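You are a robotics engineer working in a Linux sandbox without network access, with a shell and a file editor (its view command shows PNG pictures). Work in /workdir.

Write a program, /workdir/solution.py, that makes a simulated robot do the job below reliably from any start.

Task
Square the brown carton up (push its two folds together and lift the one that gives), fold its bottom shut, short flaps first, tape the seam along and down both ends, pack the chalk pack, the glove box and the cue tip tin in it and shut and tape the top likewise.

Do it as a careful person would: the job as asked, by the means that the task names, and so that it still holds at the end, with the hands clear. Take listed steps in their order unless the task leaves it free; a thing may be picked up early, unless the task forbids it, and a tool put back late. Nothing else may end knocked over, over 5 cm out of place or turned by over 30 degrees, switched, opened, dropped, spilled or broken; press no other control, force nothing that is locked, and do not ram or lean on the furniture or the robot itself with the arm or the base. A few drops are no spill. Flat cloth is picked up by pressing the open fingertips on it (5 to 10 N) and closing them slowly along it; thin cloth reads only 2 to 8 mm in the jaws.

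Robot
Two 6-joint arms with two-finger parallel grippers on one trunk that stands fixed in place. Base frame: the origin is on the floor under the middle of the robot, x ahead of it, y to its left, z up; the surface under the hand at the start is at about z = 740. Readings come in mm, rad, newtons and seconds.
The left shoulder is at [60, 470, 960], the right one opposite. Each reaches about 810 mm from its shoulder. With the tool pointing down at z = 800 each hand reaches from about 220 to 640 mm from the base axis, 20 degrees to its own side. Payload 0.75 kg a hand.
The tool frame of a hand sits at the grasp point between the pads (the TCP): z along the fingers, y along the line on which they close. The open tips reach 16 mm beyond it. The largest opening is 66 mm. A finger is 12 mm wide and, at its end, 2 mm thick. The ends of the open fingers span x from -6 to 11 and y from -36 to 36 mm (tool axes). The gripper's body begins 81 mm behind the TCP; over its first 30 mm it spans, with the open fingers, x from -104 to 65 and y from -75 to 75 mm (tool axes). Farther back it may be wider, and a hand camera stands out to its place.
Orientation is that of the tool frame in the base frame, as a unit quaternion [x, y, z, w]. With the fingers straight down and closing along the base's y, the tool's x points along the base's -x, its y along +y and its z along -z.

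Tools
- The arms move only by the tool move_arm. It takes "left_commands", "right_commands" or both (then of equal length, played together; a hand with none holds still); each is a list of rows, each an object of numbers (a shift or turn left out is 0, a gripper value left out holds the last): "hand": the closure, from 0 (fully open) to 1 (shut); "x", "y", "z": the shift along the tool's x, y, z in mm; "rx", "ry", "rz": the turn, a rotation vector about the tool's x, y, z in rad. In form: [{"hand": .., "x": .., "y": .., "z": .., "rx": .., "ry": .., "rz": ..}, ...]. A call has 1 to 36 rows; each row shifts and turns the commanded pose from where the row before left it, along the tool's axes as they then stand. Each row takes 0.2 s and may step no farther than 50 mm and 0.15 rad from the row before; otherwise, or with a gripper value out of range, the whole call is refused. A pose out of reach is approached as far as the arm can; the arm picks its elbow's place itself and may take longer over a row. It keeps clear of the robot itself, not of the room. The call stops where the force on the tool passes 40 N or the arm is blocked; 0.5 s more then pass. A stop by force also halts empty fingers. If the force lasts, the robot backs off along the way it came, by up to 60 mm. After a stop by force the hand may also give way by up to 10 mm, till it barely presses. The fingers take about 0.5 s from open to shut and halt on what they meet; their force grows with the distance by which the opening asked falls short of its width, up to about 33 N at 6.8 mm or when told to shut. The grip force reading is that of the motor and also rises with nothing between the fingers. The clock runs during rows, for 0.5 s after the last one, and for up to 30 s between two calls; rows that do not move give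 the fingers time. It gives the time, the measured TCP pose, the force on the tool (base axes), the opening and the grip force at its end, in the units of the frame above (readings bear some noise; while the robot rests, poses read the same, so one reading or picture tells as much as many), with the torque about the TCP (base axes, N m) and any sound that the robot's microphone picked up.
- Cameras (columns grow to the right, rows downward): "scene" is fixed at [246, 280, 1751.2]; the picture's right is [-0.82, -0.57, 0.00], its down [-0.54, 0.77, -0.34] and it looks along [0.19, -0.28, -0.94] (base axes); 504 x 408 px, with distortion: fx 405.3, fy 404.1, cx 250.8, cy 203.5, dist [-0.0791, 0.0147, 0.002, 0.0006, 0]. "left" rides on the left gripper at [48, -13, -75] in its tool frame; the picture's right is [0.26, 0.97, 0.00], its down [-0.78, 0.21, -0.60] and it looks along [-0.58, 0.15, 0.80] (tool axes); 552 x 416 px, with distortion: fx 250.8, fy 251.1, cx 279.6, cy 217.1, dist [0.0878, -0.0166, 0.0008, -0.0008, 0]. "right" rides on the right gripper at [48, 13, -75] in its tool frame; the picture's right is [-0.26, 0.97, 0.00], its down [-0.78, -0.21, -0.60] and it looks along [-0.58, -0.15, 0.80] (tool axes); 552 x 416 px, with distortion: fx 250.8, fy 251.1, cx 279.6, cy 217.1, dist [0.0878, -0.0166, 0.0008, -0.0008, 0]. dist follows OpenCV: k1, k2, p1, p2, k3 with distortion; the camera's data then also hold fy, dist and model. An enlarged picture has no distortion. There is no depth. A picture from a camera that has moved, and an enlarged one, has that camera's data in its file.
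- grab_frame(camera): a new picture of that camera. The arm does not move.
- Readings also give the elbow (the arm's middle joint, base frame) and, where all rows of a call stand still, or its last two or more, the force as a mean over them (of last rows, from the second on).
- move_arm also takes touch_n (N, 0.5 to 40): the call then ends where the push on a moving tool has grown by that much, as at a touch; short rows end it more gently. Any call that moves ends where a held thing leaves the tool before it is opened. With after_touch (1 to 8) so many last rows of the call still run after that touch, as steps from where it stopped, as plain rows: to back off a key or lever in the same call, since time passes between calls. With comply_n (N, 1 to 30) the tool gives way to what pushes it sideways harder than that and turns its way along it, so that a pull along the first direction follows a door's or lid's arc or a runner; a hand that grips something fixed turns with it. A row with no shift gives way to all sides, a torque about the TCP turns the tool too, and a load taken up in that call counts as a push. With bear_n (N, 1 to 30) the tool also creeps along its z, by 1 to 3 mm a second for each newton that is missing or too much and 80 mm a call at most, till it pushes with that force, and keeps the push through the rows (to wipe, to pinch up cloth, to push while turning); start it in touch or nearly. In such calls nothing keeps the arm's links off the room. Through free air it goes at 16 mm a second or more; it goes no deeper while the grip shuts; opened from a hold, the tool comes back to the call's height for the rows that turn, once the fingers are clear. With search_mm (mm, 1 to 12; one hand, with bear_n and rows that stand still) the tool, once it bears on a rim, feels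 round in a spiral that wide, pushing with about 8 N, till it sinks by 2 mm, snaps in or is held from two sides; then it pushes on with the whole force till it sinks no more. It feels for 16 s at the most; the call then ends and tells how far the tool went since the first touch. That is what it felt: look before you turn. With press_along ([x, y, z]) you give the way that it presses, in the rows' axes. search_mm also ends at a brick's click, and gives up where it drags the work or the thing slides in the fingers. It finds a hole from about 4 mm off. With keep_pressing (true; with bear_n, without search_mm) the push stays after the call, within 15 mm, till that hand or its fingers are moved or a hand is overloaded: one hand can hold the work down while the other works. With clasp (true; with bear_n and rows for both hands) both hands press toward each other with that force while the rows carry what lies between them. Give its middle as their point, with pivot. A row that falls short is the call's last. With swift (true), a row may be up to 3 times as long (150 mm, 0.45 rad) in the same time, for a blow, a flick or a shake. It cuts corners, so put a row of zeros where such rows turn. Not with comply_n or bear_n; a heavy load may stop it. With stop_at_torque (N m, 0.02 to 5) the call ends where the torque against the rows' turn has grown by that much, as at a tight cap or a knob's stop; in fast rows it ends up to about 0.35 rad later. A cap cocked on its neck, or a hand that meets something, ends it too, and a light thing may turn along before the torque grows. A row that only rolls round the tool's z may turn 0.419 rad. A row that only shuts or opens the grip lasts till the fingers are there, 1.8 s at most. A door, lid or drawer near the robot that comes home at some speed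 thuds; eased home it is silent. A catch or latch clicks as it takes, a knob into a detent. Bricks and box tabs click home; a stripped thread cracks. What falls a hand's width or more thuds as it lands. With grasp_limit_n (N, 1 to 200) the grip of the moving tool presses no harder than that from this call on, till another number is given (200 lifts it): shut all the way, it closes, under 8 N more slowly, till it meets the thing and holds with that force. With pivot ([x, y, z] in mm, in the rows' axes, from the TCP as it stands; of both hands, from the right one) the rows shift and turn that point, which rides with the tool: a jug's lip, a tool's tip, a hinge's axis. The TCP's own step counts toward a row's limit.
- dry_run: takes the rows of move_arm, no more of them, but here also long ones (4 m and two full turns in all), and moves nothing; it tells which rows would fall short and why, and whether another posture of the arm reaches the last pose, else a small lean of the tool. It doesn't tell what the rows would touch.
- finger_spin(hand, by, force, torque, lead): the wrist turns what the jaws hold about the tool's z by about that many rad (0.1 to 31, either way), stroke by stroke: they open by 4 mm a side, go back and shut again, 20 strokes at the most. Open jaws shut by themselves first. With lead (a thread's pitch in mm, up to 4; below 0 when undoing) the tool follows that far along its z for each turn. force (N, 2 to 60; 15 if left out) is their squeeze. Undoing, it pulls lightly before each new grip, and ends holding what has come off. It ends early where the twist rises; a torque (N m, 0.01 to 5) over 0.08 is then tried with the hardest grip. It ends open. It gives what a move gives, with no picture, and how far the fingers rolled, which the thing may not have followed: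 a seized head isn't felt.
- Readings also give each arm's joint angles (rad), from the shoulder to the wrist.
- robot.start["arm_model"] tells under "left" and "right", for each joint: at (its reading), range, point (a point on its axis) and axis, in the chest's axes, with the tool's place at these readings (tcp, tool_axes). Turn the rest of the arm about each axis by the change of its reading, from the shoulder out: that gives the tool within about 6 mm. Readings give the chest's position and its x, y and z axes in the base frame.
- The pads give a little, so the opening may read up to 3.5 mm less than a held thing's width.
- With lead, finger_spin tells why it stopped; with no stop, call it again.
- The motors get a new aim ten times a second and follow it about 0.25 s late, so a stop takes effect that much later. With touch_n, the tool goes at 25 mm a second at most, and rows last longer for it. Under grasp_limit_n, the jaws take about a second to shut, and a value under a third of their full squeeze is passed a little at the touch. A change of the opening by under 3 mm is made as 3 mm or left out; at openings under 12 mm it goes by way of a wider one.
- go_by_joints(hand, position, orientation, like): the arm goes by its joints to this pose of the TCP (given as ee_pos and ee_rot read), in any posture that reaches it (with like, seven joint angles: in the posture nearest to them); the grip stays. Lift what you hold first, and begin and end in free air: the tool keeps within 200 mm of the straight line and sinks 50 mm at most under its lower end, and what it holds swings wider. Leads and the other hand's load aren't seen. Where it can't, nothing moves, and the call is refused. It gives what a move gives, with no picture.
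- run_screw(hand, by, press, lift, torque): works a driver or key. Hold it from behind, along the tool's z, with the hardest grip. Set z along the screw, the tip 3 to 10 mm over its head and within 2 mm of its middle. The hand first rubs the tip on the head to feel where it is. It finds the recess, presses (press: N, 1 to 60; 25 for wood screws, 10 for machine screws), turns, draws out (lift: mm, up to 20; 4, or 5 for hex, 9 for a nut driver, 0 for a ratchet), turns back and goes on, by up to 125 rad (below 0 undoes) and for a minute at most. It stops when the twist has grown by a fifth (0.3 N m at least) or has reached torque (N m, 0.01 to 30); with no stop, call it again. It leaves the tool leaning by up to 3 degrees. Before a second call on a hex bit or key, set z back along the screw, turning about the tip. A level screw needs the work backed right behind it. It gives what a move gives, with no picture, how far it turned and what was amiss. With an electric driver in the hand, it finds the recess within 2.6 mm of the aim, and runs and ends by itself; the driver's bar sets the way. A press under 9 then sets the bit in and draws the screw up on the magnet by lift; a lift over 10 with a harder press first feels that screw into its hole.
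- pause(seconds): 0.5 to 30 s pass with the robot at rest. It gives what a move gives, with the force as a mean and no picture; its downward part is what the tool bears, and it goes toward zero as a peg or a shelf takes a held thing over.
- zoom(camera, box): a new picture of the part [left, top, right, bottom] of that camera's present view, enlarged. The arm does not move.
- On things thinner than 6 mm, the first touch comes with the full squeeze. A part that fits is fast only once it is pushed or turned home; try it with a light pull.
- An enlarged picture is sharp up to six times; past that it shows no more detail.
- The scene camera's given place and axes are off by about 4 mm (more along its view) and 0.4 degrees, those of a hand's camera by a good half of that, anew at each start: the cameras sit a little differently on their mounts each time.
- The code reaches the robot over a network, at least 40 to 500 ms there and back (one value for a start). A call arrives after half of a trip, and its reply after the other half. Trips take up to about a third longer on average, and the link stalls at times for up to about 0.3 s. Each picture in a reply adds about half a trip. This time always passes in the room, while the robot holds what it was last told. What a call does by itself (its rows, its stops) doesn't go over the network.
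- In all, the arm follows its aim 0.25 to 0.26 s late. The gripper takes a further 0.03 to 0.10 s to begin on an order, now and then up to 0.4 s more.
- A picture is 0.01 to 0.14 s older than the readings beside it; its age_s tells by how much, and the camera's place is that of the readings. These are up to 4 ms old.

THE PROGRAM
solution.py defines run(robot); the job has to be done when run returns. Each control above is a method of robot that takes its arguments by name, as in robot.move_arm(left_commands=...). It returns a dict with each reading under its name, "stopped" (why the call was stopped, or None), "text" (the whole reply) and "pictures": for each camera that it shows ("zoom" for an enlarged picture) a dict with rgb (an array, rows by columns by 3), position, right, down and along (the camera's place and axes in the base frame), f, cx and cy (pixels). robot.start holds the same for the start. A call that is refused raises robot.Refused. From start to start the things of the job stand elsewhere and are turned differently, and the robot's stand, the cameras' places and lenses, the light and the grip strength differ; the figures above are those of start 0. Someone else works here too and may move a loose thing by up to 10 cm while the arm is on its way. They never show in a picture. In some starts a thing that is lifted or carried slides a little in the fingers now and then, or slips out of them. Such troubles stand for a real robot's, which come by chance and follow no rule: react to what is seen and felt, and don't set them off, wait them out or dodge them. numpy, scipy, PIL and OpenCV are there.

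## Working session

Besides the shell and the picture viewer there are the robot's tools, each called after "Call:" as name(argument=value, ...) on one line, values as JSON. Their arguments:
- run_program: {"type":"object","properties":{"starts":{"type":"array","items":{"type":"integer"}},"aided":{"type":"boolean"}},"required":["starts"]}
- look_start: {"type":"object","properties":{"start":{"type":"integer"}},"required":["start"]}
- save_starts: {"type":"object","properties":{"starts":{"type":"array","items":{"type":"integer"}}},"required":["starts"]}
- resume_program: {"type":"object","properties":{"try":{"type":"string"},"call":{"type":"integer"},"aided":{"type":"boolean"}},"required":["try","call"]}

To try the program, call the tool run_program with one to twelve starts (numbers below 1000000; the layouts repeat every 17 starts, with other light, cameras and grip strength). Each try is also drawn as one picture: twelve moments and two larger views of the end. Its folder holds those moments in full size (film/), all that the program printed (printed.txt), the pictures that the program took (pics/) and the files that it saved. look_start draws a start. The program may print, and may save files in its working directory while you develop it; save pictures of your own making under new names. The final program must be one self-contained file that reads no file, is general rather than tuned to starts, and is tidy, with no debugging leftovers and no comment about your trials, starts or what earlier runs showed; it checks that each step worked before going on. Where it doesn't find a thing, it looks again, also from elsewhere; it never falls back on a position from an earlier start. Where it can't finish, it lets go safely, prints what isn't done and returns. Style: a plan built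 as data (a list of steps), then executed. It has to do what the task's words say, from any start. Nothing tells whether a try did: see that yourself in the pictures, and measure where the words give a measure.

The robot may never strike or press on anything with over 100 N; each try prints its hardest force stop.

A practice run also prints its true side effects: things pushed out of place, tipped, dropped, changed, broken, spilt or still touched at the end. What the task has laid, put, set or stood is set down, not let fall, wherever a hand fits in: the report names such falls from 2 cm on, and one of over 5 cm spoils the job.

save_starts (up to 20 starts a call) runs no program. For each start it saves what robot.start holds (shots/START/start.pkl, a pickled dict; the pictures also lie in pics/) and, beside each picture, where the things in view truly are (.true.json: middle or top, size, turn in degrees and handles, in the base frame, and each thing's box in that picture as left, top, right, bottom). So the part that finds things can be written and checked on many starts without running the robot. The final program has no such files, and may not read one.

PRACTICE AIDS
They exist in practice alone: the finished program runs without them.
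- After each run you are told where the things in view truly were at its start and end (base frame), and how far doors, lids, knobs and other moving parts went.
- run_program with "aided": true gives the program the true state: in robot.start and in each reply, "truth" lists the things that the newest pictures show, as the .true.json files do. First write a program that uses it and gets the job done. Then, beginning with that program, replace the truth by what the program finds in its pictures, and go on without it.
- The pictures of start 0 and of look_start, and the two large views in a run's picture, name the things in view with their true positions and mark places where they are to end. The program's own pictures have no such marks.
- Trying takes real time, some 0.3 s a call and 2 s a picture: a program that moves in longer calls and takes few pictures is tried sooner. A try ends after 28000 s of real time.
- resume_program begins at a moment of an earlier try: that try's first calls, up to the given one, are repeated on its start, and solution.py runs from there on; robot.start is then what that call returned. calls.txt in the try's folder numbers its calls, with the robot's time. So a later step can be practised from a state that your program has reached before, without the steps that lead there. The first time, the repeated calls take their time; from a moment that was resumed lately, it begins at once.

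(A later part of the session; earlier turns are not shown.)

```bash
cd /workdir; sed -n '/== 6 /,/== 7 /p' runs/113_start108/log.txt | grep -v "  G \|SOUND.*rip" | cut -c1-190 | head -60; grep -E "^== " runs/113_start108/log.txt | tr '\n' ';' | cut -c1-900
```

```text
== 6 tape the bottom t=382 #197
  carton #200 [ 359.1 -131.2   -2.3   91.9   51.5   88.    51.    88. ] n218 s0.96 d1.5  err [-4.5 -0.9 -0.3]  bB=53 fB=53 lB=89 rB=90 bW=93 lW=87
  tape gun #203 [ 476.5 -462.1    5.1] m2322 err [-7.5  0.9  0.1] 
  tape gun #206 [ 476.2 -462.8    5.6] m1767 err [-7.8  0.2  0.6] 
  mount droop 63 @218 n57 s0.89 x1
  carton #221 [ 359.6 -130.8   -2.3   92.3   51.3   87.8   52.3   88.1] n154 s0.95 d0.8  err [-4.  -0.5 -0.3]  bB=53 fB=53 lB=89 rB=90 bt=1 bW=93 lW=87
  SOUND heard 439.6 thud
  STOP 439.6 stopped in row 5 (right hand): the held thing left the tool; the commanded pose is now the measured one
Setback while trying to tape the bottom: a move was stopped: stopped in row 5 (right hand): the held thing left the tool; the commanded pose is now the measured one
  tape gun #230 None n0 s0.00 d10.0 err None [ 526. -280.  827.]
  tape gun #233 None n64 s0.54 d5.5 err None [ 526. -280.  827.]
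  tape gun #236 [ 903.6 -202.9  170.8] m198 err [377.6  77.1   2.8] 
  tape gun #239 None n42 s0.78 d4.0 err None [ 526. -280.  827.]
  tape gun #242 None n65 s0.55 d5.3 err None [ 526. -280.  827.]
  tape gun #245 [ 906.2 -201.4  171.3] m198 err [380.2  78.6   3.3] 
Setback while trying to lay the tape gun down: the tape gun lies out of reach
  tape gun #248 None n42 s0.76 d4.0 err None [ 526. -280.  827.]
  tape gun #251 None n64 s0.54 d5.5 err None [ 526. -280.  827.]
  tape gun #254 [ 903.5 -203.8  171.7] m197 err [377.5  76.2   3.7] 
  tape gun #257 None n33 s0.61 d4.1 err None [ 526. -280.  827.]
  tape gun #260 None n64 s0.53 d3.5 err None [ 526. -280.  827.]
  tape gun #263 None n31 s0.79 d4.6 err None [ 526. -280.  827.]
  tape gun on edge #266 [ 499.3 -276.5  166.4] m363 err [ 9.5 -4.2 -1.6] 
  upturned tape gun #271 [ 680.8 -271.6  177.1] m235 err [  41.2  116.  -156.9] 
Setback while trying to lay the tape gun down: the tape gun lies out of reach
  carton #275 [ 348.3 -113.1   -3.7   92.1   51.7   88.    51.2   88. ] n201 s0.98 d1.4  err [-6.   0.4  0.3]  bB=53 fB=53 lB=89 rB=90 ft=1 bW=93 lW=87
  carton #279 [ 348.6 -113.3   -3.8   92.4   51.8   88.    50.8   88. ] n78 s0.97 d1.0  err [-5.7  0.1  0.2]  bB=53 fB=53 lB=89 rB=90 bt=1 ft=1 bW=93 lW=87 rW=87
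  carton #286 [ 363.9 -127.4   -2.1   91.4   55.4   88.    51.2   88. ] n202 s0.96 d1.5  err [-4.8 -1.1 -0.1]  bB=53 fB=53 lB=89 rB=90 ft=2 bW=92 lW=88 rW=88
  tape gun on edge #289 [ 821.6 -278.   -11.9] m167 err [ 351.9   26.8 -165.9] 
Setback while trying to tape the bottom: the right arm cannot reach [ 834. -219.  946.]
  tape gun #292 [ 734.1 -253.9    3.6] m230 err [ 231.1   67.1 -150.4] 
  tape gun #295 None n25 s0.45 d3.7 err None [ 503. -321.  827.]
  tape gun #298 None n43 s0.60 d8.5 err None [ 503. -321.  827.]
  tape gun #301 None n30 s0.59 d4.6 err None [ 503. -321.  827.]
  tape gun #304 [ 658.  -412.6  -31.4] m296 err [155.  -91.6 174.6] 
  DRAW tape gun [ 658.  -412.6  -31.4] [ 693.4 -423.7  794.5] [ 450.  -490.   794.5]
  d t=571 r aim[ 662.7 -425.9  929.1] err[-4.2 -2.5 -6.4] re0.9 F[ 6.3  0.4 -1.4] op0.0
  tape gun #312 None n48 s0.55 d3.1 err None [ 502. -321.  827.]
  tape gun #315 None n32 s0.49 d8.3 err None [ 502. -321.  827.]
  tape gun #318 None n31 s0.61 d4.6 err None [ 502. -321.  827.]
  tape gun #321 [ 592.6 -375.9  150.6] m108 err [ 90.6 -54.9  -3.4] 
  DRAW tape gun [ 592.6 -375.9  150.6] [ 556.8 -366.1  794.5] [ 450.  -490.   794.5]
  d t=601 r aim[ 526.7 -372.4  929.1] err[-0.1 -1.5 -1.1] re0.4 F[ 0.   0.1 -2.9] op0.0
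  tape gun on edge #329 [ 537.3 -333.9  155. ] m693 err [-8.5 -0.1  1. ] 
  upturned tape gun #334 [ 672.  -446.2   13.7] m503 err [-8.5 -1.  -0.3] 
  DRAW upturned tape gun [ 672.  -446.2   13.7] [ 487.5 -481.9  794.3] [ 450.  -490.   794.3]
  d t=637 r aim[ 450.  -490.   874.3] err[-1.1 -2.1 -1.1] re0.3 F[ 0.3  0.1 -3.6] op0.0
  upturned tape gun #342 [ 635.6 -463.3   12.4] m730 err [-7.5 -2.5 -0.6] 
  upturned tape gun #345 [ 635.3 -463.3   12.6] m526 err [-7.8 -2.5 -0.4] 
  tape gun #367 [ 485.2 -462.8    4.2] m2405 err [-6.8  0.2  0.2] 
  carton #371 [ 363.8 -127.5   -2.2   91.6   51.7   88.    51.1   88. ] n207 s0.97 d1.5  err [-4.8 -1.2 -0.2]  bB=53 fB=53 lB=89 rB=90 ft=2 bW=92 lW=88
  tape gun #374 [ 485.1 -462.7    4.3] m2354 err [-6.9  0.3  0.3] 
  tape gun #377 [ 485.5 -462.5    5.1] m1733 err [-6.5  0.5  1.1] 
  mount droop 65 @386 n53 s0.88 x3
  carton #389 [ 363.9 -126.9   -2.3   91.9   51.7   87.8   52.2   88. ] n162 s0.96 d0.8  err [-4.8 -0.6 -0.3]  bB=53 fB=53 lB=89 rB=90 ft=2 bW=92 lW=88
  SOUND heard 806.9 snap
== 7 lay the tape gun down t=817 #408
== 0 learn how the arms and cameras are misread t=0 #0;== 1 clear the work area t=142 #82;== 2 square the carton up t=210 #120;== 3 stand it bottom up t=265 #142;== 4 fold the bottom's short flaps t=292 #156;== 5 fold the bottom's long flaps t=321 #170;== 6 tape the bottom t=382 #197;== 7 lay the tape gun down t=817 #408;== 8 check the bottom's tape t=849 #419;== 9 stand it on its bottom t=858 #427;== 10 spread the top's long flaps t=892 #445;== 11 pack the chalk pack t=925 #459;== 12 pack the glove box t=976 #484;== 13 pack the cue tip tin t=1043 #514;== 14 fold the top's short flaps t=1089 #539;== 15 fold the top's long flaps t=1141 #567;== 16 tape the top t=1198 #594;== 17 lay the tape gun down t=1298 #634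;== 18 check the top's tape t=1330 #645;== 19 have the tape gun back in its place t=1339 #653;== 20 take the hands clear t=1346 #656;== end t=1350 #657;
```

```bash
cd /workdir; ls; wc -l src/*.py; cat src/p7_tape.py
```

```text
dev
pics
runs
shots
solution.py
src
src_ctx11
src_ctx12
src_ctx15
src_ctx16
src_ctx17
start0
tools
  236 src/p1_base.py
  519 src/p2_see.py
  265 src/p3_job.py
   67 src/p4_steps.py
  242 src/p5_items.py
  326 src/p6_carton.py
  397 src/p7_tape.py
   68 src/p8_pack.py
   67 src/p9_plan.py
 2187 total


# ---------------------------------------------------------------- the tape gun

ROLLER = np.array([142.0, -51, GUN_MIDDLE])
HANDLE_WIDTH = 24
GUN_ROOM = 16
FREE_TABLE = np.array([470.0, -490, TABLE])
PADS = np.array([0, 0, 12.0])
HOISTING = ((60, 160, 8), (-2, 55, 3), (0, 0, 3), (10, 120, 3), (30, 230, 4), (10, 290, 4))
LAYING_DOWN = ((90, 280, 18), (140, 226, 24), (104, 200, 22), (64, 167, 18), (29, 118, 14), (7, 61, 9), (0, 15, 4), (0, -1, 3),
               (-2, 45, 3), (-7, 130, 3))
RIGHTING = Aim(np.array([480.0, -450, 1010]), frame(leaning(Y, 30), -Y), at=PADS)


@dataclass
class Mount:
    """How the gun sits in the right hand's tool frame."""
    axes: np.ndarray
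    origin: np.ndarray

    @property
    def droop(self):
        return np.degrees(np.arctan2(self.axes[2, 0], self.axes[0, 0]))

    def moved(self, droop=0.0, twist=0.0, slide=ZERO):
        """The gun turned between the pads, twisted against them about its roller's axis, and slid."""
        R = turn(-Y * droop) @ turn(self.axes[:, 2] * twist)
        return Mount(R @ self.axes, PADS + R @ (self.origin + self.axes @ slide - PADS))


def mount_gun(job, mount):
    arm = job.arms["right"]
    job.held["right"], job.mount = GUN, mount
    arm.weight, arm.weight_at = 4.0, mount.origin + mount.axes @ [10, -5, GUN_MIDDLE]
    arm.carried = np.array([[154, -51, 4], [154, -51, 53], [36, 63, 4], [36, 63, 53], [90, 9, 4], [90, 9, 53]]) \
        @ mount.axes.T + mount.origin


def holding_gun(job, roller, ahead, lean, twist=0, push=ZERO):
    """The aim that has the roller there, rolling against `ahead` with the handle leaning that way.

    A push cants the roller onto its right end, where it lays no tape, so the aim cants it the other way.
    """
    down, right, mount = leaning(ahead, lean), cross(ahead, Z), job.mount.moved(twist=twist)
    cant = job.cant * cross(push, right) / max(norm(push), 6)
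    axes = turn(cant) @ np.column_stack([down, cross(right, down), right])
    return Aim(roller + right * 2 * norm(cant) * np.sign(job.cant), axes @ mount.axes.T, push, 1, mount.origin + mount.axes @ ROLLER)


def handle_path(job, pose, stops):
    """Aims over the lying gun's handle, as (forth, up, lean).

    The wrist's stop lies about in line with the gun, so they may be a little askew, best to the side on which it tapes.
    """
    arm, handle = job.arms["right"], turn(Z * pose[2]) @ HANDLE + [pose[0], pose[1], TABLE]

    def path(askew):
        ahead = heading(pose[2] + askew)
        return [Aim(handle + ahead * forth + Z * up, frame(leaning(ahead, lean), ahead), grip=1, at=PADS)
                for forth, up, lean in stops]

    def merit(askew):
        aims = path(askew)
        return min(arm.ease(aims), 3) - abs(askew) / 10 + 2 * (arm.joints_for(aims[0])[5] < 0)

    return path(max(range(-16, 17, 2), key=merit))


def wind_wrist(job, goal):
    """Makes a long turn of the wrist, if the goal needs one, with the gun hanging low over the free table."""
    rolls = job.arms["right"].q[5], job.arms["right"].joints_for(goal)[5]
    if abs(rolls[1] - rolls[0]) > 2.6:
        q = inverse("right", FREE_TABLE + [65, 0, 275], frame(-Z, Y))
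        for roll_angle in rolls:
            job.travel(right=Aim(*forward("right", np.append(q[:5], roll_angle))))


def lies_at(pose, place):
    return norm(pose[:2] - place[:2]) < 35 and abs(wrap(pose[2] - place[2])) < 22


def tip_gun_over(job, pose):
    """Pushes the gun that stands on its roll over onto a side, towards the free part of the table."""
    foot, side = np.array([pose[0], pose[1], TABLE]), heading(pose[2] + 90)
    side = side * np.sign(side @ (FREE_TABLE - foot))
    outwards = unit((foot - shoulder("right")) * [1, 1, 0])
    paths = [[Aim(foot + side * forth + Z * up, frame(leaning(outwards, lean), side * sense), grip=1, at=Z * 16)
              for forth, up in ((-60, 190), (-55, 66), (0, 99), (32, 108), (-10, 190))] for lean in (0, 10, 20) for sense in (1, -1)]
    hover, *push = max(paths, key=lambda path: min(job.arms["right"].ease(path), 8))
    job.travel(right=hover)
    job.move((15, 6, 6, 20), right=push)


def locate_gun(job):
    """Finds the tape gun lying and tells which way up. Where someone else has put it is its home from then on."""
    for views in job.surveys("right"):
        seen = find_thing(views, [GUN] if job.gun_home is None else [GUN, UPTURNED_GUN, GUN_ON_EDGE], job.things)
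        if seen and seen.name == GUN_ON_EDGE:
            job.gun_rest = None
            tip_gun_over(job, seen.pose)
        elif seen:
            if job.gun_home is None or job.gun_rest is not None and seen.name == GUN and not lies_at(seen.pose, job.gun_rest):
                job.gun_home = job.gun_rest = seen.pose
            job.things[seen.name] = seen.pose
            return seen.name
    raise Setback("the tape gun is not to be seen lying on the table")


def fetch_gun(job):
    """Finds the gun and, if its handle cannot be taken there, draws it by its roll onto the free part of the table."""
    for _ in range(4):
        name = locate_gun(job)
        pose, carton = job.things[name], job.carton.shape()
        path = handle_path(job, pose, HOISTING)
        room = min(carton.distance(path[2].tcp + HAND_POINTS @ path[2].R.T) - 5, norm((path[2].p - shoulder("right"))[:2]) - 245)
        if room > 0 and job.arms["right"].ease(path) > 0:
            return name
        start = on_table(KINDS[name].shape, pose).centres[0] + Z * 26
        path = drawing_path(job, "right", start, np.append(FREE_TABLE[:2] - [20, 0], start[2]), 12, [carton])
        if path is None:
            break
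        job.gun_rest = None
        draw(job, "right", name, path)
    raise Setback("the tape gun lies out of reach")


def reach_for_gun(job):
    """Brings the open fingers round the gun's handle, looking twice on the way; tells which way up it lies."""
    for attempt in range(4):
        name = fetch_gun(job)
        pose = job.things[name]
        job.travel(right=handle_path(job, pose, HOISTING)[0].but(grip=closure_for(55)))
        hover = job.arms["right"].aim
        if sighted(job, name, "right", hover.p):
            job.move(25, 2, right=handle_path(job, pose, HOISTING)[1].but(grip=None))
            if attempt > 1 or not has_moved(job.views_past_carton(hover.p, 200, "right"), name, pose):
                job.things[name] = pose
                job.move(8, 2, right=handle_path(job, pose, HOISTING)[2].but(-Z * UPTURNED_SAG * (name != GUN), grip=None))
                return name
            job.move(25, right=hover)
    raise Setback("the tape gun does not stay put")


def grasp_gun(job):
    """Takes the lying gun lightly by its handle; tells which way up it lies."""
    name, arm = reach_for_gun(job), job.arms["right"]
    miss = arm.aim.R.T @ arm.error() * [1, 0, 1]
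    job.gun_rest = None
    job.grip("right", 1, 7, grasp_limit_n=22)
    if not holds(job, "right", HANDLE_WIDTH):
        release(job, "right", 55)
        raise Setback("the tape gun's handle is not between the fingers")
    axes = arm.aim.R.T @ frame(Z, arm.aim.R[:, 0])
    mount_gun(job, Mount(axes, PADS - axes @ HANDLE - miss).moved(72))
    return name


def hoist_gun(job, name):
    """Lifts the gun till it has swung into line with the fingers, an upturned one by the far side, and grips it hard."""
    job.move(20, right=handle_path(job, job.things[name], HOISTING)[3:])
    if name == UPTURNED_GUN:
        wind_wrist(job, RIGHTING)
        job.travel(right=RIGHTING)
    job.grip("right", 1, 3, grasp_limit_n=200)


def measure_gun(job):
    """Looks along the gun, with the bare table behind it, to learn how it has settled in the grip."""
    aim = holding_gun(job, FREE_TABLE + [-50, 10, 75], X, 5)
    wind_wrist(job, aim)
    job.travel(right=aim)
    shape, views = Boxes.of(TAPE_ROLL + gun_handle(30)), [job.view("right")]
    p, R = job.arms["right"].pose()

    def build(x):
        mount = job.mount.moved(x[0], x[1], np.array(x[2:]))
        return shape.placed(R @ mount.axes, p + R @ mount.origin)

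    fit = max((refine(views, build, WARM, [droop, 0, 0, 0, 0], (10, 2, 3, 1, 2), (14, 8, 4, 3), 4)
               for droop in range(-15, 16, 5)), key=lambda fit: fit.edges)
    if fit.edges < 25 or fit.share < 0.6:
        raise Setback("the tape gun is not to be seen in the hand")
    mount_gun(job, job.mount.moved(fit.x[0], 0, fit.x[2:]))
    if not 50 < job.mount.droop < 90:
        raise Setback("the tape gun hangs askew in the hand")


def lay_gun_down(job, place, lifted=True):
    """Lays the gun down at a place, or slides it there; lifted, it turns level in the grip once its roller meets the table."""
    hover, *arc, aim, near, clear = handle_path(job, place, LAYING_DOWN)
    if lifted:
        wind_wrist(job, hover)
        job.travel(right=hover)
    job.move(15, right=arc if lifted else arc[-1])
    job.arms["right"].weight = 0.0
    job.move(6, 2, right=aim)
    release(job, "right", 55)
    job.move((10, 25), right=[near.but(grip=None), clear.but(grip=None)])


def gun_room(job, pose):
    """How far the gun, lying there, keeps from where the right hand works on the carton."""
    gun, c = on_table(KINDS[GUN].shape, pose), job.carton
    aim = lifter(c, c.skew).but(-c.axes[1] * 10)
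    at_fold = gun.distance(aim.tcp + HAND_POINTS @ aim.R.T) if c.stance == LYING else np.inf
    return min(at_fold, -330 - gun.corners()[..., 1].max())


def gun_home(job):
    return job.gun_home


def gun_aside(job):
    """The gun's home or, if that is far off or in the way, a place nearer or to the right of it."""
    pivot = shoulder("right") * [1, 1, 0]
    span = job.gun_home - pivot
    span[:2] *= min(1, 525 / norm(span[:2]))
    places = [pivot + turn(-Z * angle) @ span - Z * angle for angle in (0, *range(8, 30, 3))]
    return places[0] if gun_room(job, places[0]) > GUN_ROOM else max(places, key=lambda place: min(gun_room(job, place), 45))


def put_gun(job, choose):
    """Sees to it that the gun lies at the chosen place, the right way up."""
    arm = job.arms["right"]
    for _ in range(4):
        if "right" in job.held and holds(job, "right", HANDLE_WIDTH):
            lay_gun_down(job, choose(job))
        elif "right" in job.held:
            release(job, "right", 55)
        if locate_gun(job) == GUN and lies_at(job.things[GUN], choose(job)):
            job.gun_rest = job.things[GUN]
            return
        name, place = grasp_gun(job), choose(job)
        there = handle_path(job, place, LAYING_DOWN)[-4]
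        if name == GUN and norm(there.p - arm.aim.p) < 200 and angle_between(there.R, arm.aim.R) < 35 and arm.ease([arm.aim, there]) > 0:
            lay_gun_down(job, place, lifted=False)
        else:
            hoist_gun(job, name)
    raise Setback("the tape gun does not come to its place")


def recover_gun(job):
    """Lays the gun down if it is in the hand, and fetches it if it has strayed."""
    if job.gun_home is not None and job.gun_rest is None:
        put_gun(job, gun_aside)


# ---------------------------------------------------------------- taping

# The roller's way: along the seam, over the shut flaps, the handle's lean, its twist in the grip, the push along and down.
# A firm push twists the handle by six degrees, till its tail lies against a finger.
# Low on the far end the handle must stay steep, or the gun's side plate meets the edge and lifts the roller off.
BESIDE_THE_CARTON = ((80, 0, 10, 0, 0, 0),)
DOWN_THE_FAR_END = ((146, 15, 30, 0, 0, 0), (142, -15, 22, 0, 0, 0), (134, -46, 12, 0, 0, 0))
STICKING_ON = ((126, -46, 13, 6, -7, 0),)
UP_THE_FAR_END = ((126, -30, 15, 6, -7, 0), (126, -16, 20, 6, -6, 0), (126, -3, 28, 6, -6, 0))
OVER_THE_FAR_EDGE = ((125, 12, 32, 6, -5, 0), (122, 29, 35, 6, -1, 0), (102, 12, 38, 6, -1, 11), (65, 12, 38, 6, -1, 11))
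ALONG_THE_SEAM = ((-70, 12, 44, 6, -1, 11),)
ROUND_THE_NEAR_EDGE = ((-105, 12, 46, 6, -1, 11), (-112, 12, 47, 0, 0, 3), (-124, 10, 50, -1, 0, 1), (-133, 2, 53, -1, 0, 0),
                       (-135, -9, 56, -1, 0, 0), (-133, -14, 56, 0, 0, 0))
DOWN_THE_NEAR_END = ((-126, -31, 55, -6, 6, 0), (-126, -44, 55, -6, 6, 0))
CUTTING = ((-126, -44, 42, -6, 6, 0), (-126, -44, 33, -6, 6, 0))
CLEAR_OF_THE_END = ((-145, -42, 34, -1, 0, 0), (-150, -20, 36, -1, 0, 0), (-155, 30, 40, -1, 0, 0))
PULLING_OFF = ((-195, 50, 55, 0, 0, 0),)
PAST_THE_CORNER = ((-155, 30, 20, 0, 0, 0),)

# The roller's cant under a push, per degree between the gun and the fingers, and what is added to it for each further strip.
CANT = {INVERTED: 0.08, UPRIGHT: 0.16}
CANT_CHANGES = (0, 2, -2)

# The cameras' places along, across and over the taped carton, and the points that they look at, along it and over it.
INSPECTIONS = ({"left": (-215, 160, 150, -80, -30), "right": (240, -150, 110, 160, 0)},
               {"left": (-235, 120, 190, -60, -30), "right": (240, -190, 50, 100, 0)},
               {"left": (-215, 160, 150, -60, -30), "right": (215, -150, 110, 160, 0)})


def roller_aims(job, c, way, across=0):
    """The aims along a way, with the handle leaning farther where the arm would not reach."""
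    arm, ahead, aims = job.arms["right"], c.axes[0], []
    for along, height, lean, twist, forth, down in way:
        roller = c.point(along, across, c.crease + BOARD / 2 + height)
        options = [holding_gun(job, roller, ahead, lean + more, twist, ahead * forth - Z * down) for more in range(9)]
        aims.append(max(options, key=lambda aim: min(arm.margin(arm.joints_for(aim)), 6)))
    return aims


def straddle(c, height, down=0.0, against=0.0):
    """The open left fingers, one on each long flap; they take up the roller's push, which would tip the carton."""
    way = heading(c.pose[2] - 27)
    return Aim(c.point(-32, 0, c.crease + BOARD / 2 + height), frame(leaning(way, 45), way),
               -0.9 * against * c.axes[0] - Z * down, 0, np.array([-5, 0, 16.0]))


def steadier(c, height, down=0.0, against=0.0):
    """The shut left fingers, on the seam behind the gun."""
    way = heading(c.pose[2] - 85)
    return Aim(c.point(50, 0, c.crease + BOARD / 2 + height), frame(leaning(way, 45), -way),
               -0.5 * against * c.axes[0] - Z * down, 1, np.array([5, 0, 16.0]))


def roll(job, c, way, holder=None, step=6):
    """Runs the roller along a way while the left hand holds the carton against it."""
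    aims = roller_aims(job, c, way)
    left = {"left": [holder(c, 0, 19, aim.push @ c.axes[0]) for aim in aims]} if holder else {}
    job.move(step, right=aims, **left)


def lay_tape(job):
    """Shuts the long flaps with the left hand and runs the gun up the far end, along the seam and down the near end."""
    job.carton = facing(job.carton, X)
    measure_gun(job)
    c = job.approach_carton(lambda c: {"left": straddle(c, 85), "right": roller_aims(job, c, BESIDE_THE_CARTON, -240)[0]})
    if not holds(job, "right", HANDLE_WIDTH):
        raise Setback("the tape gun has slipped out of the hand")
    ahead, left = c.axes
    job.move((15, 7), left=[straddle(c, 50), straddle(c, 20, 9), straddle(c, 0, 18)])
    if job.arms["left"].error()[2] > 8:
        raise Setback("the long flaps do not shut")
    job.move(30, right=roller_aims(job, c, DOWN_THE_FAR_END, -120)[0])
    roll(job, c, DOWN_THE_FAR_END, straddle, (25, 15, 10))
    job.cant = CANT[c.stance] * (90 - job.mount.droop) + CANT_CHANGES[job.strips.count(c.stance) % len(CANT_CHANGES)]
    job.strips.append(c.stance)
    job.sounds = ""
    roll(job, c, STICKING_ON + UP_THE_FAR_END + OVER_THE_FAR_EDGE, straddle)
    if "rip" not in job.sounds:
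        raise Setback("the tape has not taken hold of the far end")
    job.move((8, 10, 20, 30), left=[straddle(c, 0), straddle(c, 18), straddle(c, 50).but(left * 90),
                                    steadier(c, 90).but(left * 110 - ahead * 30)])
    roll(job, c, ALONG_THE_SEAM, step=8)
    job.move((30, 20, 6), left=[steadier(c, 70).but(left * 70), steadier(c, 15), steadier(c, 0), steadier(c, 0, 19)])
    torn = "snap" in job.sounds
    roll(job, c, ROUND_THE_NEAR_EDGE + DOWN_THE_NEAR_END, steadier)
    roll(job, c, CUTTING, steadier)
    roll(job, c, CLEAR_OF_THE_END, steadier, (6, 12, 20))
    if "snap" not in job.sounds:
        roll(job, c, PULLING_OFF, steadier, 15)
    job.move(30, right=roller_aims(job, c, PAST_THE_CORNER, -140) + roller_aims(job, c, BESIDE_THE_CARTON, -240))
    job.move((8, 25), left=[steadier(c, 0), steadier(c, 90).but(left * 60)])
    if torn:
        raise Setback("the tape has torn on the seam")
    job.carton = replace(c, flaps=(90, 90, 90, 90), taped=True)


def show_tape(views, spots, normal, left):
    """For each spot on a face's middle line, whether some view shows it more orange than the card on both sides."""
    shown = np.zeros(len(spots), bool)
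    for view in views:
        if unit(view.C - spots.mean(0)) @ normal > 0.25:
            rgb = view.sample(view.project(spots[:, None] + np.array([-60, -50, 50, 60, -5, 5])[:, None] * left))
            orange = np.log(rgb[..., 0] / rgb[..., 1]).reshape(-1, 3, 2)
            card = orange[:, :2].mean(2)
            shown |= (card.min(1) > 0.1) & (orange[:, 2].min(1) > card.max(1) + 0.05)
    return shown


def tape_spots(c, tab=34):
    """Where the tape should show on the seam and on both ends, and the way that each of these faces."""
    parts = {"seam": (np.array([c.point(along, 0, c.crease + BOARD / 2) for along in range(-95, 96, 10)]), Z)}
    for name, s in (("near end", -1), ("far end", 1)):
        parts[name] = np.array([c.point(s * (LENGTH / 2 + BOARD), 0, c.crease - depth) for depth in range(10, tab + 1, 4)]), s * c.axes[0]
    return parts


def shows_taped_seam(job, c):
    return show_tape(job.views(c.point(0, 0, c.crease), 200, SIDE), *tape_spots(c)["seam"], c.axes[1]).mean() > 0.85


def untaped_parts(job, tab):
    """Looks at the seam and that far down both ends; names those where the tape does not lie."""
    job.carton = c = facing(job.locate_carton(), X)
    views = []
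    for look in INSPECTIONS:
        job.travel(**{hand: gaze(hand, c.point(along, across, c.crease + rise), c.point(target, 0, c.crease + height))
                      for hand, (along, across, rise, target, height) in look.items()})
        views += job.views(job.carton_middle(), 200, SIDE)
        missing = [name for name, part in tape_spots(c, tab).items() if show_tape(views, *part, c.axes[1]).mean() < 0.85]
        if not missing:
            break
    return missing


def tape_seam(job):
    carry(job, TAPING_POSE[job.carton.stance], 18)
    if "right" not in job.held:
        hoist_gun(job, grasp_gun(job))
    lay_tape(job)


def inspect_tape(job):
    """Lays another strip over the first if that does not cover the seam and both ends."""
    if untaped_parts(job, 46):
        tape_seam(job)
        put_gun(job, gun_aside)
        missing = untaped_parts(job, 34)
        if missing:
            raise Setback("no tape on the " + " and the ".join(missing))
```

```bash
cd /workdir; cat src/p9_plan.py; cat src/p3_job.py; cat tools/ed.py tools/mk.sh tools/res.py
```

```text
# ---------------------------------------------------------------- the plan

Step = namedtuple("Step", "title action arguments")


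def steps(*lines):
    return [Step(title, action, arguments) for title, action, *arguments in lines]


PLAN = steps(
    ("learn how the arms and cameras are misread", calibrate),
    ("clear the work area", clear_work_area),
    ("square the carton up", square),
    ("stand it bottom up", tumble, onto_its_top, Carton(INVERTED, FOLDING_POSE)),
    ("fold the bottom's short flaps", fold_short_flaps, 155),
    ("fold the bottom's long flaps", fold_long_flaps),
    ("tape the bottom", tape_seam),
    ("lay the tape gun down", put_gun, gun_aside),
    ("check the bottom's tape", inspect_tape),
    ("stand it on its bottom", tumble, onto_its_bottom, Carton(UPRIGHT, PACKING_POSE)),
    ("spread the top's long flaps", spread_long_flaps),
    ("pack the chalk pack", pack, CHALK, -30, -30, 0),
    ("pack the glove box", pack, GLOVE, 30, -29, 0),
    ("pack the cue tip tin", pack, TIN, 42, 42, 11),
    ("fold the top's short flaps", fold_short_flaps, 148),
    ("fold the top's long flaps", fold_long_flaps),
    ("tape the top", tape_seam),
    ("lay the tape gun down", put_gun, gun_aside),
    ("check the top's tape", inspect_tape),
)
CLOSING = steps(
    ("have the tape gun back in its place", put_gun, gun_home),
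    ("take the hands clear", Job.look_out),
)
ATTEMPTS = 4


def succeeds(job, title, action, *arguments):
    try:
        action(job, *arguments)
        return True
    except (Setback, job.robot.Refused, ValueError) as trouble:
        print(f"Setback while trying to {title}: {trouble}")
        return False


def let_go(job):
    """Backs the hands out and lays down whatever they still hold."""
    for title, action in (("back out", Job.withdraw), ("set a thing down", set_down), ("lay the tape gun down", recover_gun)):
        any(succeeds(job, title, action) for _ in range(2))


def carry_out(job, step):
    for _ in range(ATTEMPTS):
        if succeeds(job, step.title, step.action, *step.arguments):
            return True
        let_go(job)
    return False


def run(robot):
    job = Job(robot)
    undone = list(dropwhile(lambda step: carry_out(job, step), PLAN))
    undone += [step for step in CLOSING if not carry_out(job, step)]
    print("Not done: " + "; ".join(step.title for step in undone) if undone else "The carton is packed and taped.")


# ---------------------------------------------------------------- moving and looking

def mirrored(*points):
    return [(x, s * y, z) for x, y, z in points for s in (1, -1)]


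HAND_POINTS = np.array(mirrored((-6, 35, 16), (11, 35, 16), (0, 41, -3), (0, 49, -25), (0, 62, -65), (22, 75, -85),
                                (-22, 75, -85), (-60, 30, -85), (-104, 30, -85), (-104, 30, -130), (65, 30, -72),
                                (0, 35, -200)), float)
LOOKOUTS = {"left": ((265, 235), (345, 300), (225, 170)), "right": ((265, -325), (345, -380), (225, -235))}
SURVEYS = ((-120, 0, 380), (-20, 110, 330), (-170, -90, 330), (-60, -200, 380), (-80, -70, 300), (-160, 150, 300), (-20, -330, 380))
WORK_SPOT = np.array([410.0, -50, 820])


def camera_mount(hand):
    """The place and the axes (right, down, along) of a hand's camera in its tool frame."""
    s = SIDE[hand]
    return np.array([48.0, -13 * s, -75]), frame([-0.577, 0.153 * s, 0.802], [0.256 * s, 0.967, 0])


def camera_aim(hand, eye, target, roll):
    """The aim that puts a hand's camera at `eye` with the target in the part of the picture clear of the fingers."""
    place, axes = camera_mount(hand)
    R = frame(target - eye, cross(Z, target - shoulder(hand))) @ turn(Z * roll) @ turn(-X * 17) @ axes.T
    return Aim(eye - R @ place, R, grip=0)


def gaze(hand, eye, target):
    """An aim within reach that looks at the target from about `eye`."""
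    homewards = unit((shoulder(hand) - eye) * [1, 1, 0])
    aims = [camera_aim(hand, eye + homewards * back, target, roll)
            for back in (0, 25, 50, 80, 115, 150) for roll in (0, 25, -25, 50, -50, 75, -75)]
    return max(aims, key=lambda aim: min(joint_margin(inverse(hand, aim.p, aim.R)), 6))


def rooms_left(points, floor, back=630):
    """How far points keep from the floor height, the leaflet at the back, the wall on the left and the robot's platform."""
    x, y, z = points.T
    return [room.min() for room in (z - floor, back + 0.3 * (z - TABLE) - x, 610 - y, np.maximum(x - 200, z - 835))]


def elbow_room(hand, q):
    return 590 - chain(hand, q)[2][2][1]


class Job:
    """The robot, its arms and what is known of the things on the table."""

    def __init__(self, robot):
        self.robot = robot
        self.arms = {hand: Arm(hand, robot.start) for hand in SIDE}
        self.trims = {"scene": np.zeros(6), "left": np.zeros(12), "right": np.zeros(12)}
        self.greys = {camera: [] for camera in self.trims}
        self.scene = None
        self.carton = Carton(LYING, np.array([400.0, -60, 0]), 2.0)
        self.things = {}
        self.packed, self.offered = [], set()
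        self.grasp = self.mount = self.gun_home = self.gun_rest = None
        self.held = {}
        self.cant, self.strips = 0.0, []
        self.sounds = ""

    def take(self, reply):
        if "left_ee_pos" in reply:
            for arm in self.arms.values():
                arm.read(reply)
        self.sounds += f" {reply.get('heard') or ''}"
        return reply

    def wait(self, seconds):
        self.take(self.robot.pause(seconds=seconds))

    def anchor(self, arm):
        """Gives an arm its commanded pose outright, since rows only change it."""
        p, R = arm.command
        with suppress(self.robot.Refused):
            reply = self.robot.go_by_joints(hand=arm.hand, position=p.tolist(), like=arm.angles,
                                            orientation=Rotation.from_matrix(R).as_quat().tolist())
            arm.anchored = not self.take(reply)["stopped"]

    def play(self, paths, **options):
        """Runs one aim a row for each hand given; a stop on the way or a row that falls short is a setback."""
        for hand in paths:
            if not self.arms[hand].anchored:
                self.anchor(self.arms[hand])
        n = max(map(len, paths.values()))
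        for first in range(0, n, 36):
            try:
                rows = {hand + "_commands": [self.arms[hand].row(path[min(i, len(path) - 1)])
                                             for i in range(first, min(n, first + 36))] for hand, path in paths.items()}
                reply = self.take(self.robot.move_arm(**rows, **options))
                stopped = reply["stopped"] or next((line for line in reply["text"].splitlines() if "out of reach" in line), None)
            except (Setback, self.robot.Refused) as trouble:
                stopped = str(trouble)
            if stopped:
                for arm in self.arms.values():
                    arm.restart()
                raise Setback(f"a move was stopped: {stopped}")

    def move(self, step=35, hold=0, **aims):
        """Straight moves through the aims of one hand or of both in step; `step` is in mm a row, per leg."""
        aims = {hand: v if isinstance(v, list) else [v] for hand, v in aims.items()}
        steps = step if isinstance(step, tuple) else (step,)
        paths, here = {hand: [] for hand in aims}, {hand: self.arms[hand].aim for hand in aims}
        for leg in range(max(map(len, aims.values()))):
            there = {hand: v[min(leg, len(v) - 1)] for hand, v in aims.items()}
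            n = max(here[hand].rows_to(there[hand], steps[min(leg, len(steps) - 1)]) for hand in aims)
            for hand in aims:
                paths[hand] += [here[hand].towards(there[hand], k / n) for k in range(1, n + 1)]
            here = there
        self.play({hand: path + path[-1:] * hold for hand, path in paths.items()})

    def grip(self, hand, closure, rows=4, **options):
        self.play({hand: [self.arms[hand].aim.but(grip=closure)] * rows}, **options)

    def hand_points(self, hand, q):
        p, R = forward(hand, q)
        return p + np.vstack([HAND_POINTS, self.arms[hand].carried]) @ R.T

    def route(self, hand, goal, others):
        """A path by the joints to the goal, raised as far as it takes to keep clear of everything."""
        arm, carton = self.arms[hand], self.carton.shape()
        start, end = arm.q, arm.joints_for(goal)
        if arm.margin(end) < -3:
            raise Setback(f"the {hand} arm cannot reach {np.round(goal.tcp)}")

        def clearances(q):
            points = self.hand_points(hand, q)
            apart = np.linalg.norm(points[:, None] - others, axis=2).min(initial=999) - 60
            return np.array([*rooms_left(points, TABLE + 50), elbow_room(hand, q), carton.distance(points) - 10, apart])

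        def raised(q, lift):
            return q + [0, -lift, np.clip(np.radians(160) - q[2], 0, 0.4 * lift), 0, 0, 0]

        def fill(stops):
            path = []
            for a, b in zip(stops, stops[1:]):
                poses = [Aim(*forward(hand, a + (b - a) * t)) for t in np.linspace(0, 1, 9)]
                span = max(max(norm(v.p - u.p) / 36, angle_between(u.R, v.R) / 7) for u, v in zip(poses, poses[1:]))
                n = int(np.ceil(max(8 * span, np.abs(b - a).max() / 0.2, 1)))
                path += [a + (b - a) * k / n for k in range(1, n + 1)]
            return path

        enough, best = np.minimum(np.minimum(clearances(start), clearances(end)) - 2, 20), (-np.inf, [])
        for up, over in ((0, 0), (0, 0.2), (0.2, 0), (0.2, 0.2), (0, 0.45), (0.45, 0), (0.45, 0.45), (0.75, 0.75)):
            path = fill([start] + [raised(start, up)] * bool(up) + [raised(end, over)] * bool(over) + [end])
            best = max(best, (min((clearances(q) - enough).min() for q in path), path), key=lambda option: option[0])
            if best[0] >= 0:
                break
        return [Aim(*forward(hand, q), grip=goal.grip) for q in best[1][:-1]] + [goal]

    def travel(self, **goals):
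        """Free moves of one hand or both to their goals."""
        still = [self.hand_points(hand, arm.q) for hand, arm in self.arms.items() if hand not in goals]
        others = np.vstack(still + [np.zeros((0, 3))])
        self.play({hand: self.route(hand, goal, others) for hand, goal in goals.items()})
        for hand in goals:
            if norm(self.arms[hand].error()) > 20:
                self.anchor(self.arms[hand])

    def free_hands(self):
        return [hand for hand in SIDE if hand not in self.held]

    def look_out(self, target=WORK_SPOT, choice=0):
        height = min(target[2] + 390, 1240)
        goals = {hand: gaze(hand, np.array([*LOOKOUTS[hand][choice], height]), target) for hand in self.free_hands()}
        goals = {hand: goal for hand, goal in goals.items()
                 if np.abs(self.arms[hand].joints_for(goal) - self.arms[hand].q).max() > 0.05}
        if goals:
            self.travel(**goals)

    def view(self, camera, box=None):
        """A new view from a camera, whole or enlarged."""
        if box is None:
            picture = self.take(self.robot.grab_frame(camera=camera))["pictures"][camera]
            grey = table_grey(picture["rgb"])
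            self.greys[camera] += [] if grey is None else [grey]
        else:
            picture = self.take(self.robot.zoom(camera=camera, box=box))["pictures"]["zoom"]
        white = np.median(self.greys[camera] or [np.full(3, 135.0)], 0)
        view = View(camera, picture, white, self.arms[camera].read_q if camera in SIDE else None)
        view.C, view.R = view.corrected(self.trims[camera])
        if camera == "scene" and box is None:
            self.scene = view
        return view

    def views(self, target, radius, hands):
        """Views from the hands as they stand, and from the scene camera enlarged round the target."""
        middle = self.scene.project(target)
        half = radius * self.scene.f / norm(target - self.scene.C) * self.scene.size / self.scene.size[1]
        low, high = np.maximum(middle - half, 0), np.minimum(middle + half, self.scene.size)
        scene = [self.view("scene", [int(v) for v in (*low, *high)])] if (high - low > 20).all() else []
        return scene + [self.view(hand) for hand in hands]

    def views_past_carton(self, target, radius, hand):
        """Views of a loose thing, which the carton may hide in part from the scene camera."""
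        views = self.views(target, radius, [hand])
        for view in views[:-1]:
            view.blank(self.carton.shape())
        return views

    def carton_middle(self):
        c = self.carton
        if c.stance == LYING:
            return c.point(0, -75 * cos(c.skew), TABLE + 75 * sin(c.skew))
        return c.point(0, 0, c.crease - 40)

    def glance_at_carton(self):
        """The carton as it shows from where the hands are, or None."""
        return find_carton(self.views(self.carton_middle(), 250, self.free_hands()), self.carton)

    def locate_carton(self):
        for choice in range(3):
            self.look_out(self.carton_middle(), choice)
            found = self.glance_at_carton()
            if found:
                self.carton = found
                return found
        raise Setback("the carton is not to be seen as it should be")

    def approach_carton(self, hovers):
        """Brings the hands to their hovers by the carton and makes sure that it is still there."""
        before = self.carton
        self.travel(**hovers(before))
        found = self.glance_at_carton()
        if found is None or norm(found.pose - before.pose) > 4:
            if norm(self.locate_carton().pose - before.pose) > 8:
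                raise Setback("the carton has been moved")
            self.travel(**hovers(self.carton))
        return self.carton

    def surveys(self, hand):
        """Views of one hand's side of the table, from place after place."""
        middle = np.array([470.0, 200 if hand == "left" else -460, TABLE])
        for dx, dy, height in SURVEYS:
            eye = middle + [dx, dy * SIDE[hand], height]
            self.travel(**{hand: gaze(hand, eye, middle + [0, dy * SIDE[hand] / 2, 0])})
            yield self.views_past_carton(middle, 270, hand)

    def locate(self, names):
        """Finds things that are to be packed, looking until all are seen."""
        missing = list(names)
        for views in self.surveys("left"):
            for name in list(missing):
                found = find_thing(views, [name], self.things)
                if found:
                    self.things[name] = found.pose
                    missing.remove(name)
            if not missing:
                return
        raise Setback("not to be seen: " + ", ".join(missing))

    def withdraw(self):
        """Takes all pushes off and backs the hands out along their fingers and upwards."""
        for hand, arm in self.arms.items():
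            aim = Aim(*arm.pose())
            if aim.p[2] > TABLE + 300:
                continue
            for back, up in ((50, 70), (0, 90), (80, 20), (30, 20)):
                path = [aim, aim.but(Z * up / 4 - aim.R[:, 2] * back / 2), aim.but(Z * up - aim.R[:, 2] * back)]
                if arm.ease(path) > 0:
                    self.move(12, **{hand: path})
                    break
def sub(f,a,b,n=1):
    f=f if '/' in f else __import__('glob').glob(f'/workdir/src/{f}*.py')[0]
    s=open(f).read(); assert s.count(a)>=1,(f,a); open(f,'w').write(s.replace(a,b) if n==0 else s.replace(a,b,n))
def cut(f,a,b,new):
    f=f if '/' in f else __import__('glob').glob(f'/workdir/src/{f}*.py')[0]
    s=open(f).read(); i=s.index(a); j=len(s) if b is None else s.index(b,i+1); open(f,'w').write(s[:i]+new+s[j:])
#!/bin/bash
# mk.sh [python lines appended]
cd /workdir; cat src/p*.py dev/wrap.py dev/resume.py > solution.py; for l in "$@"; do if [ -f "$l" ]; then cat "$l"; else echo "$l"; fi >> solution.py; done; python3 -c "import ast;ast.parse(open('solution.py').read())"
import sys,glob
a=sys.argv[1]; d=glob.glob('/workdir/runs/'+(a.replace('/','_start') if '/' in a else a+'*'))[0]; n=int(sys.argv[2]); m=int(sys.argv[3]) if len(sys.argv)>3 else n
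L=[l.split() for l in open(d+'/states.txt') if int(l.split()[0])==n][-1]
open('/workdir/dev/resume.py','w').write(f'RESUME=({m},{L[1]},{L[2]},{L[3]!r})\n')
print(d,'call',L[1],'t',L[2],[l.strip()[:60] for l in open(d+'/calls.txt') if l.split()[0]==L[1]])
```

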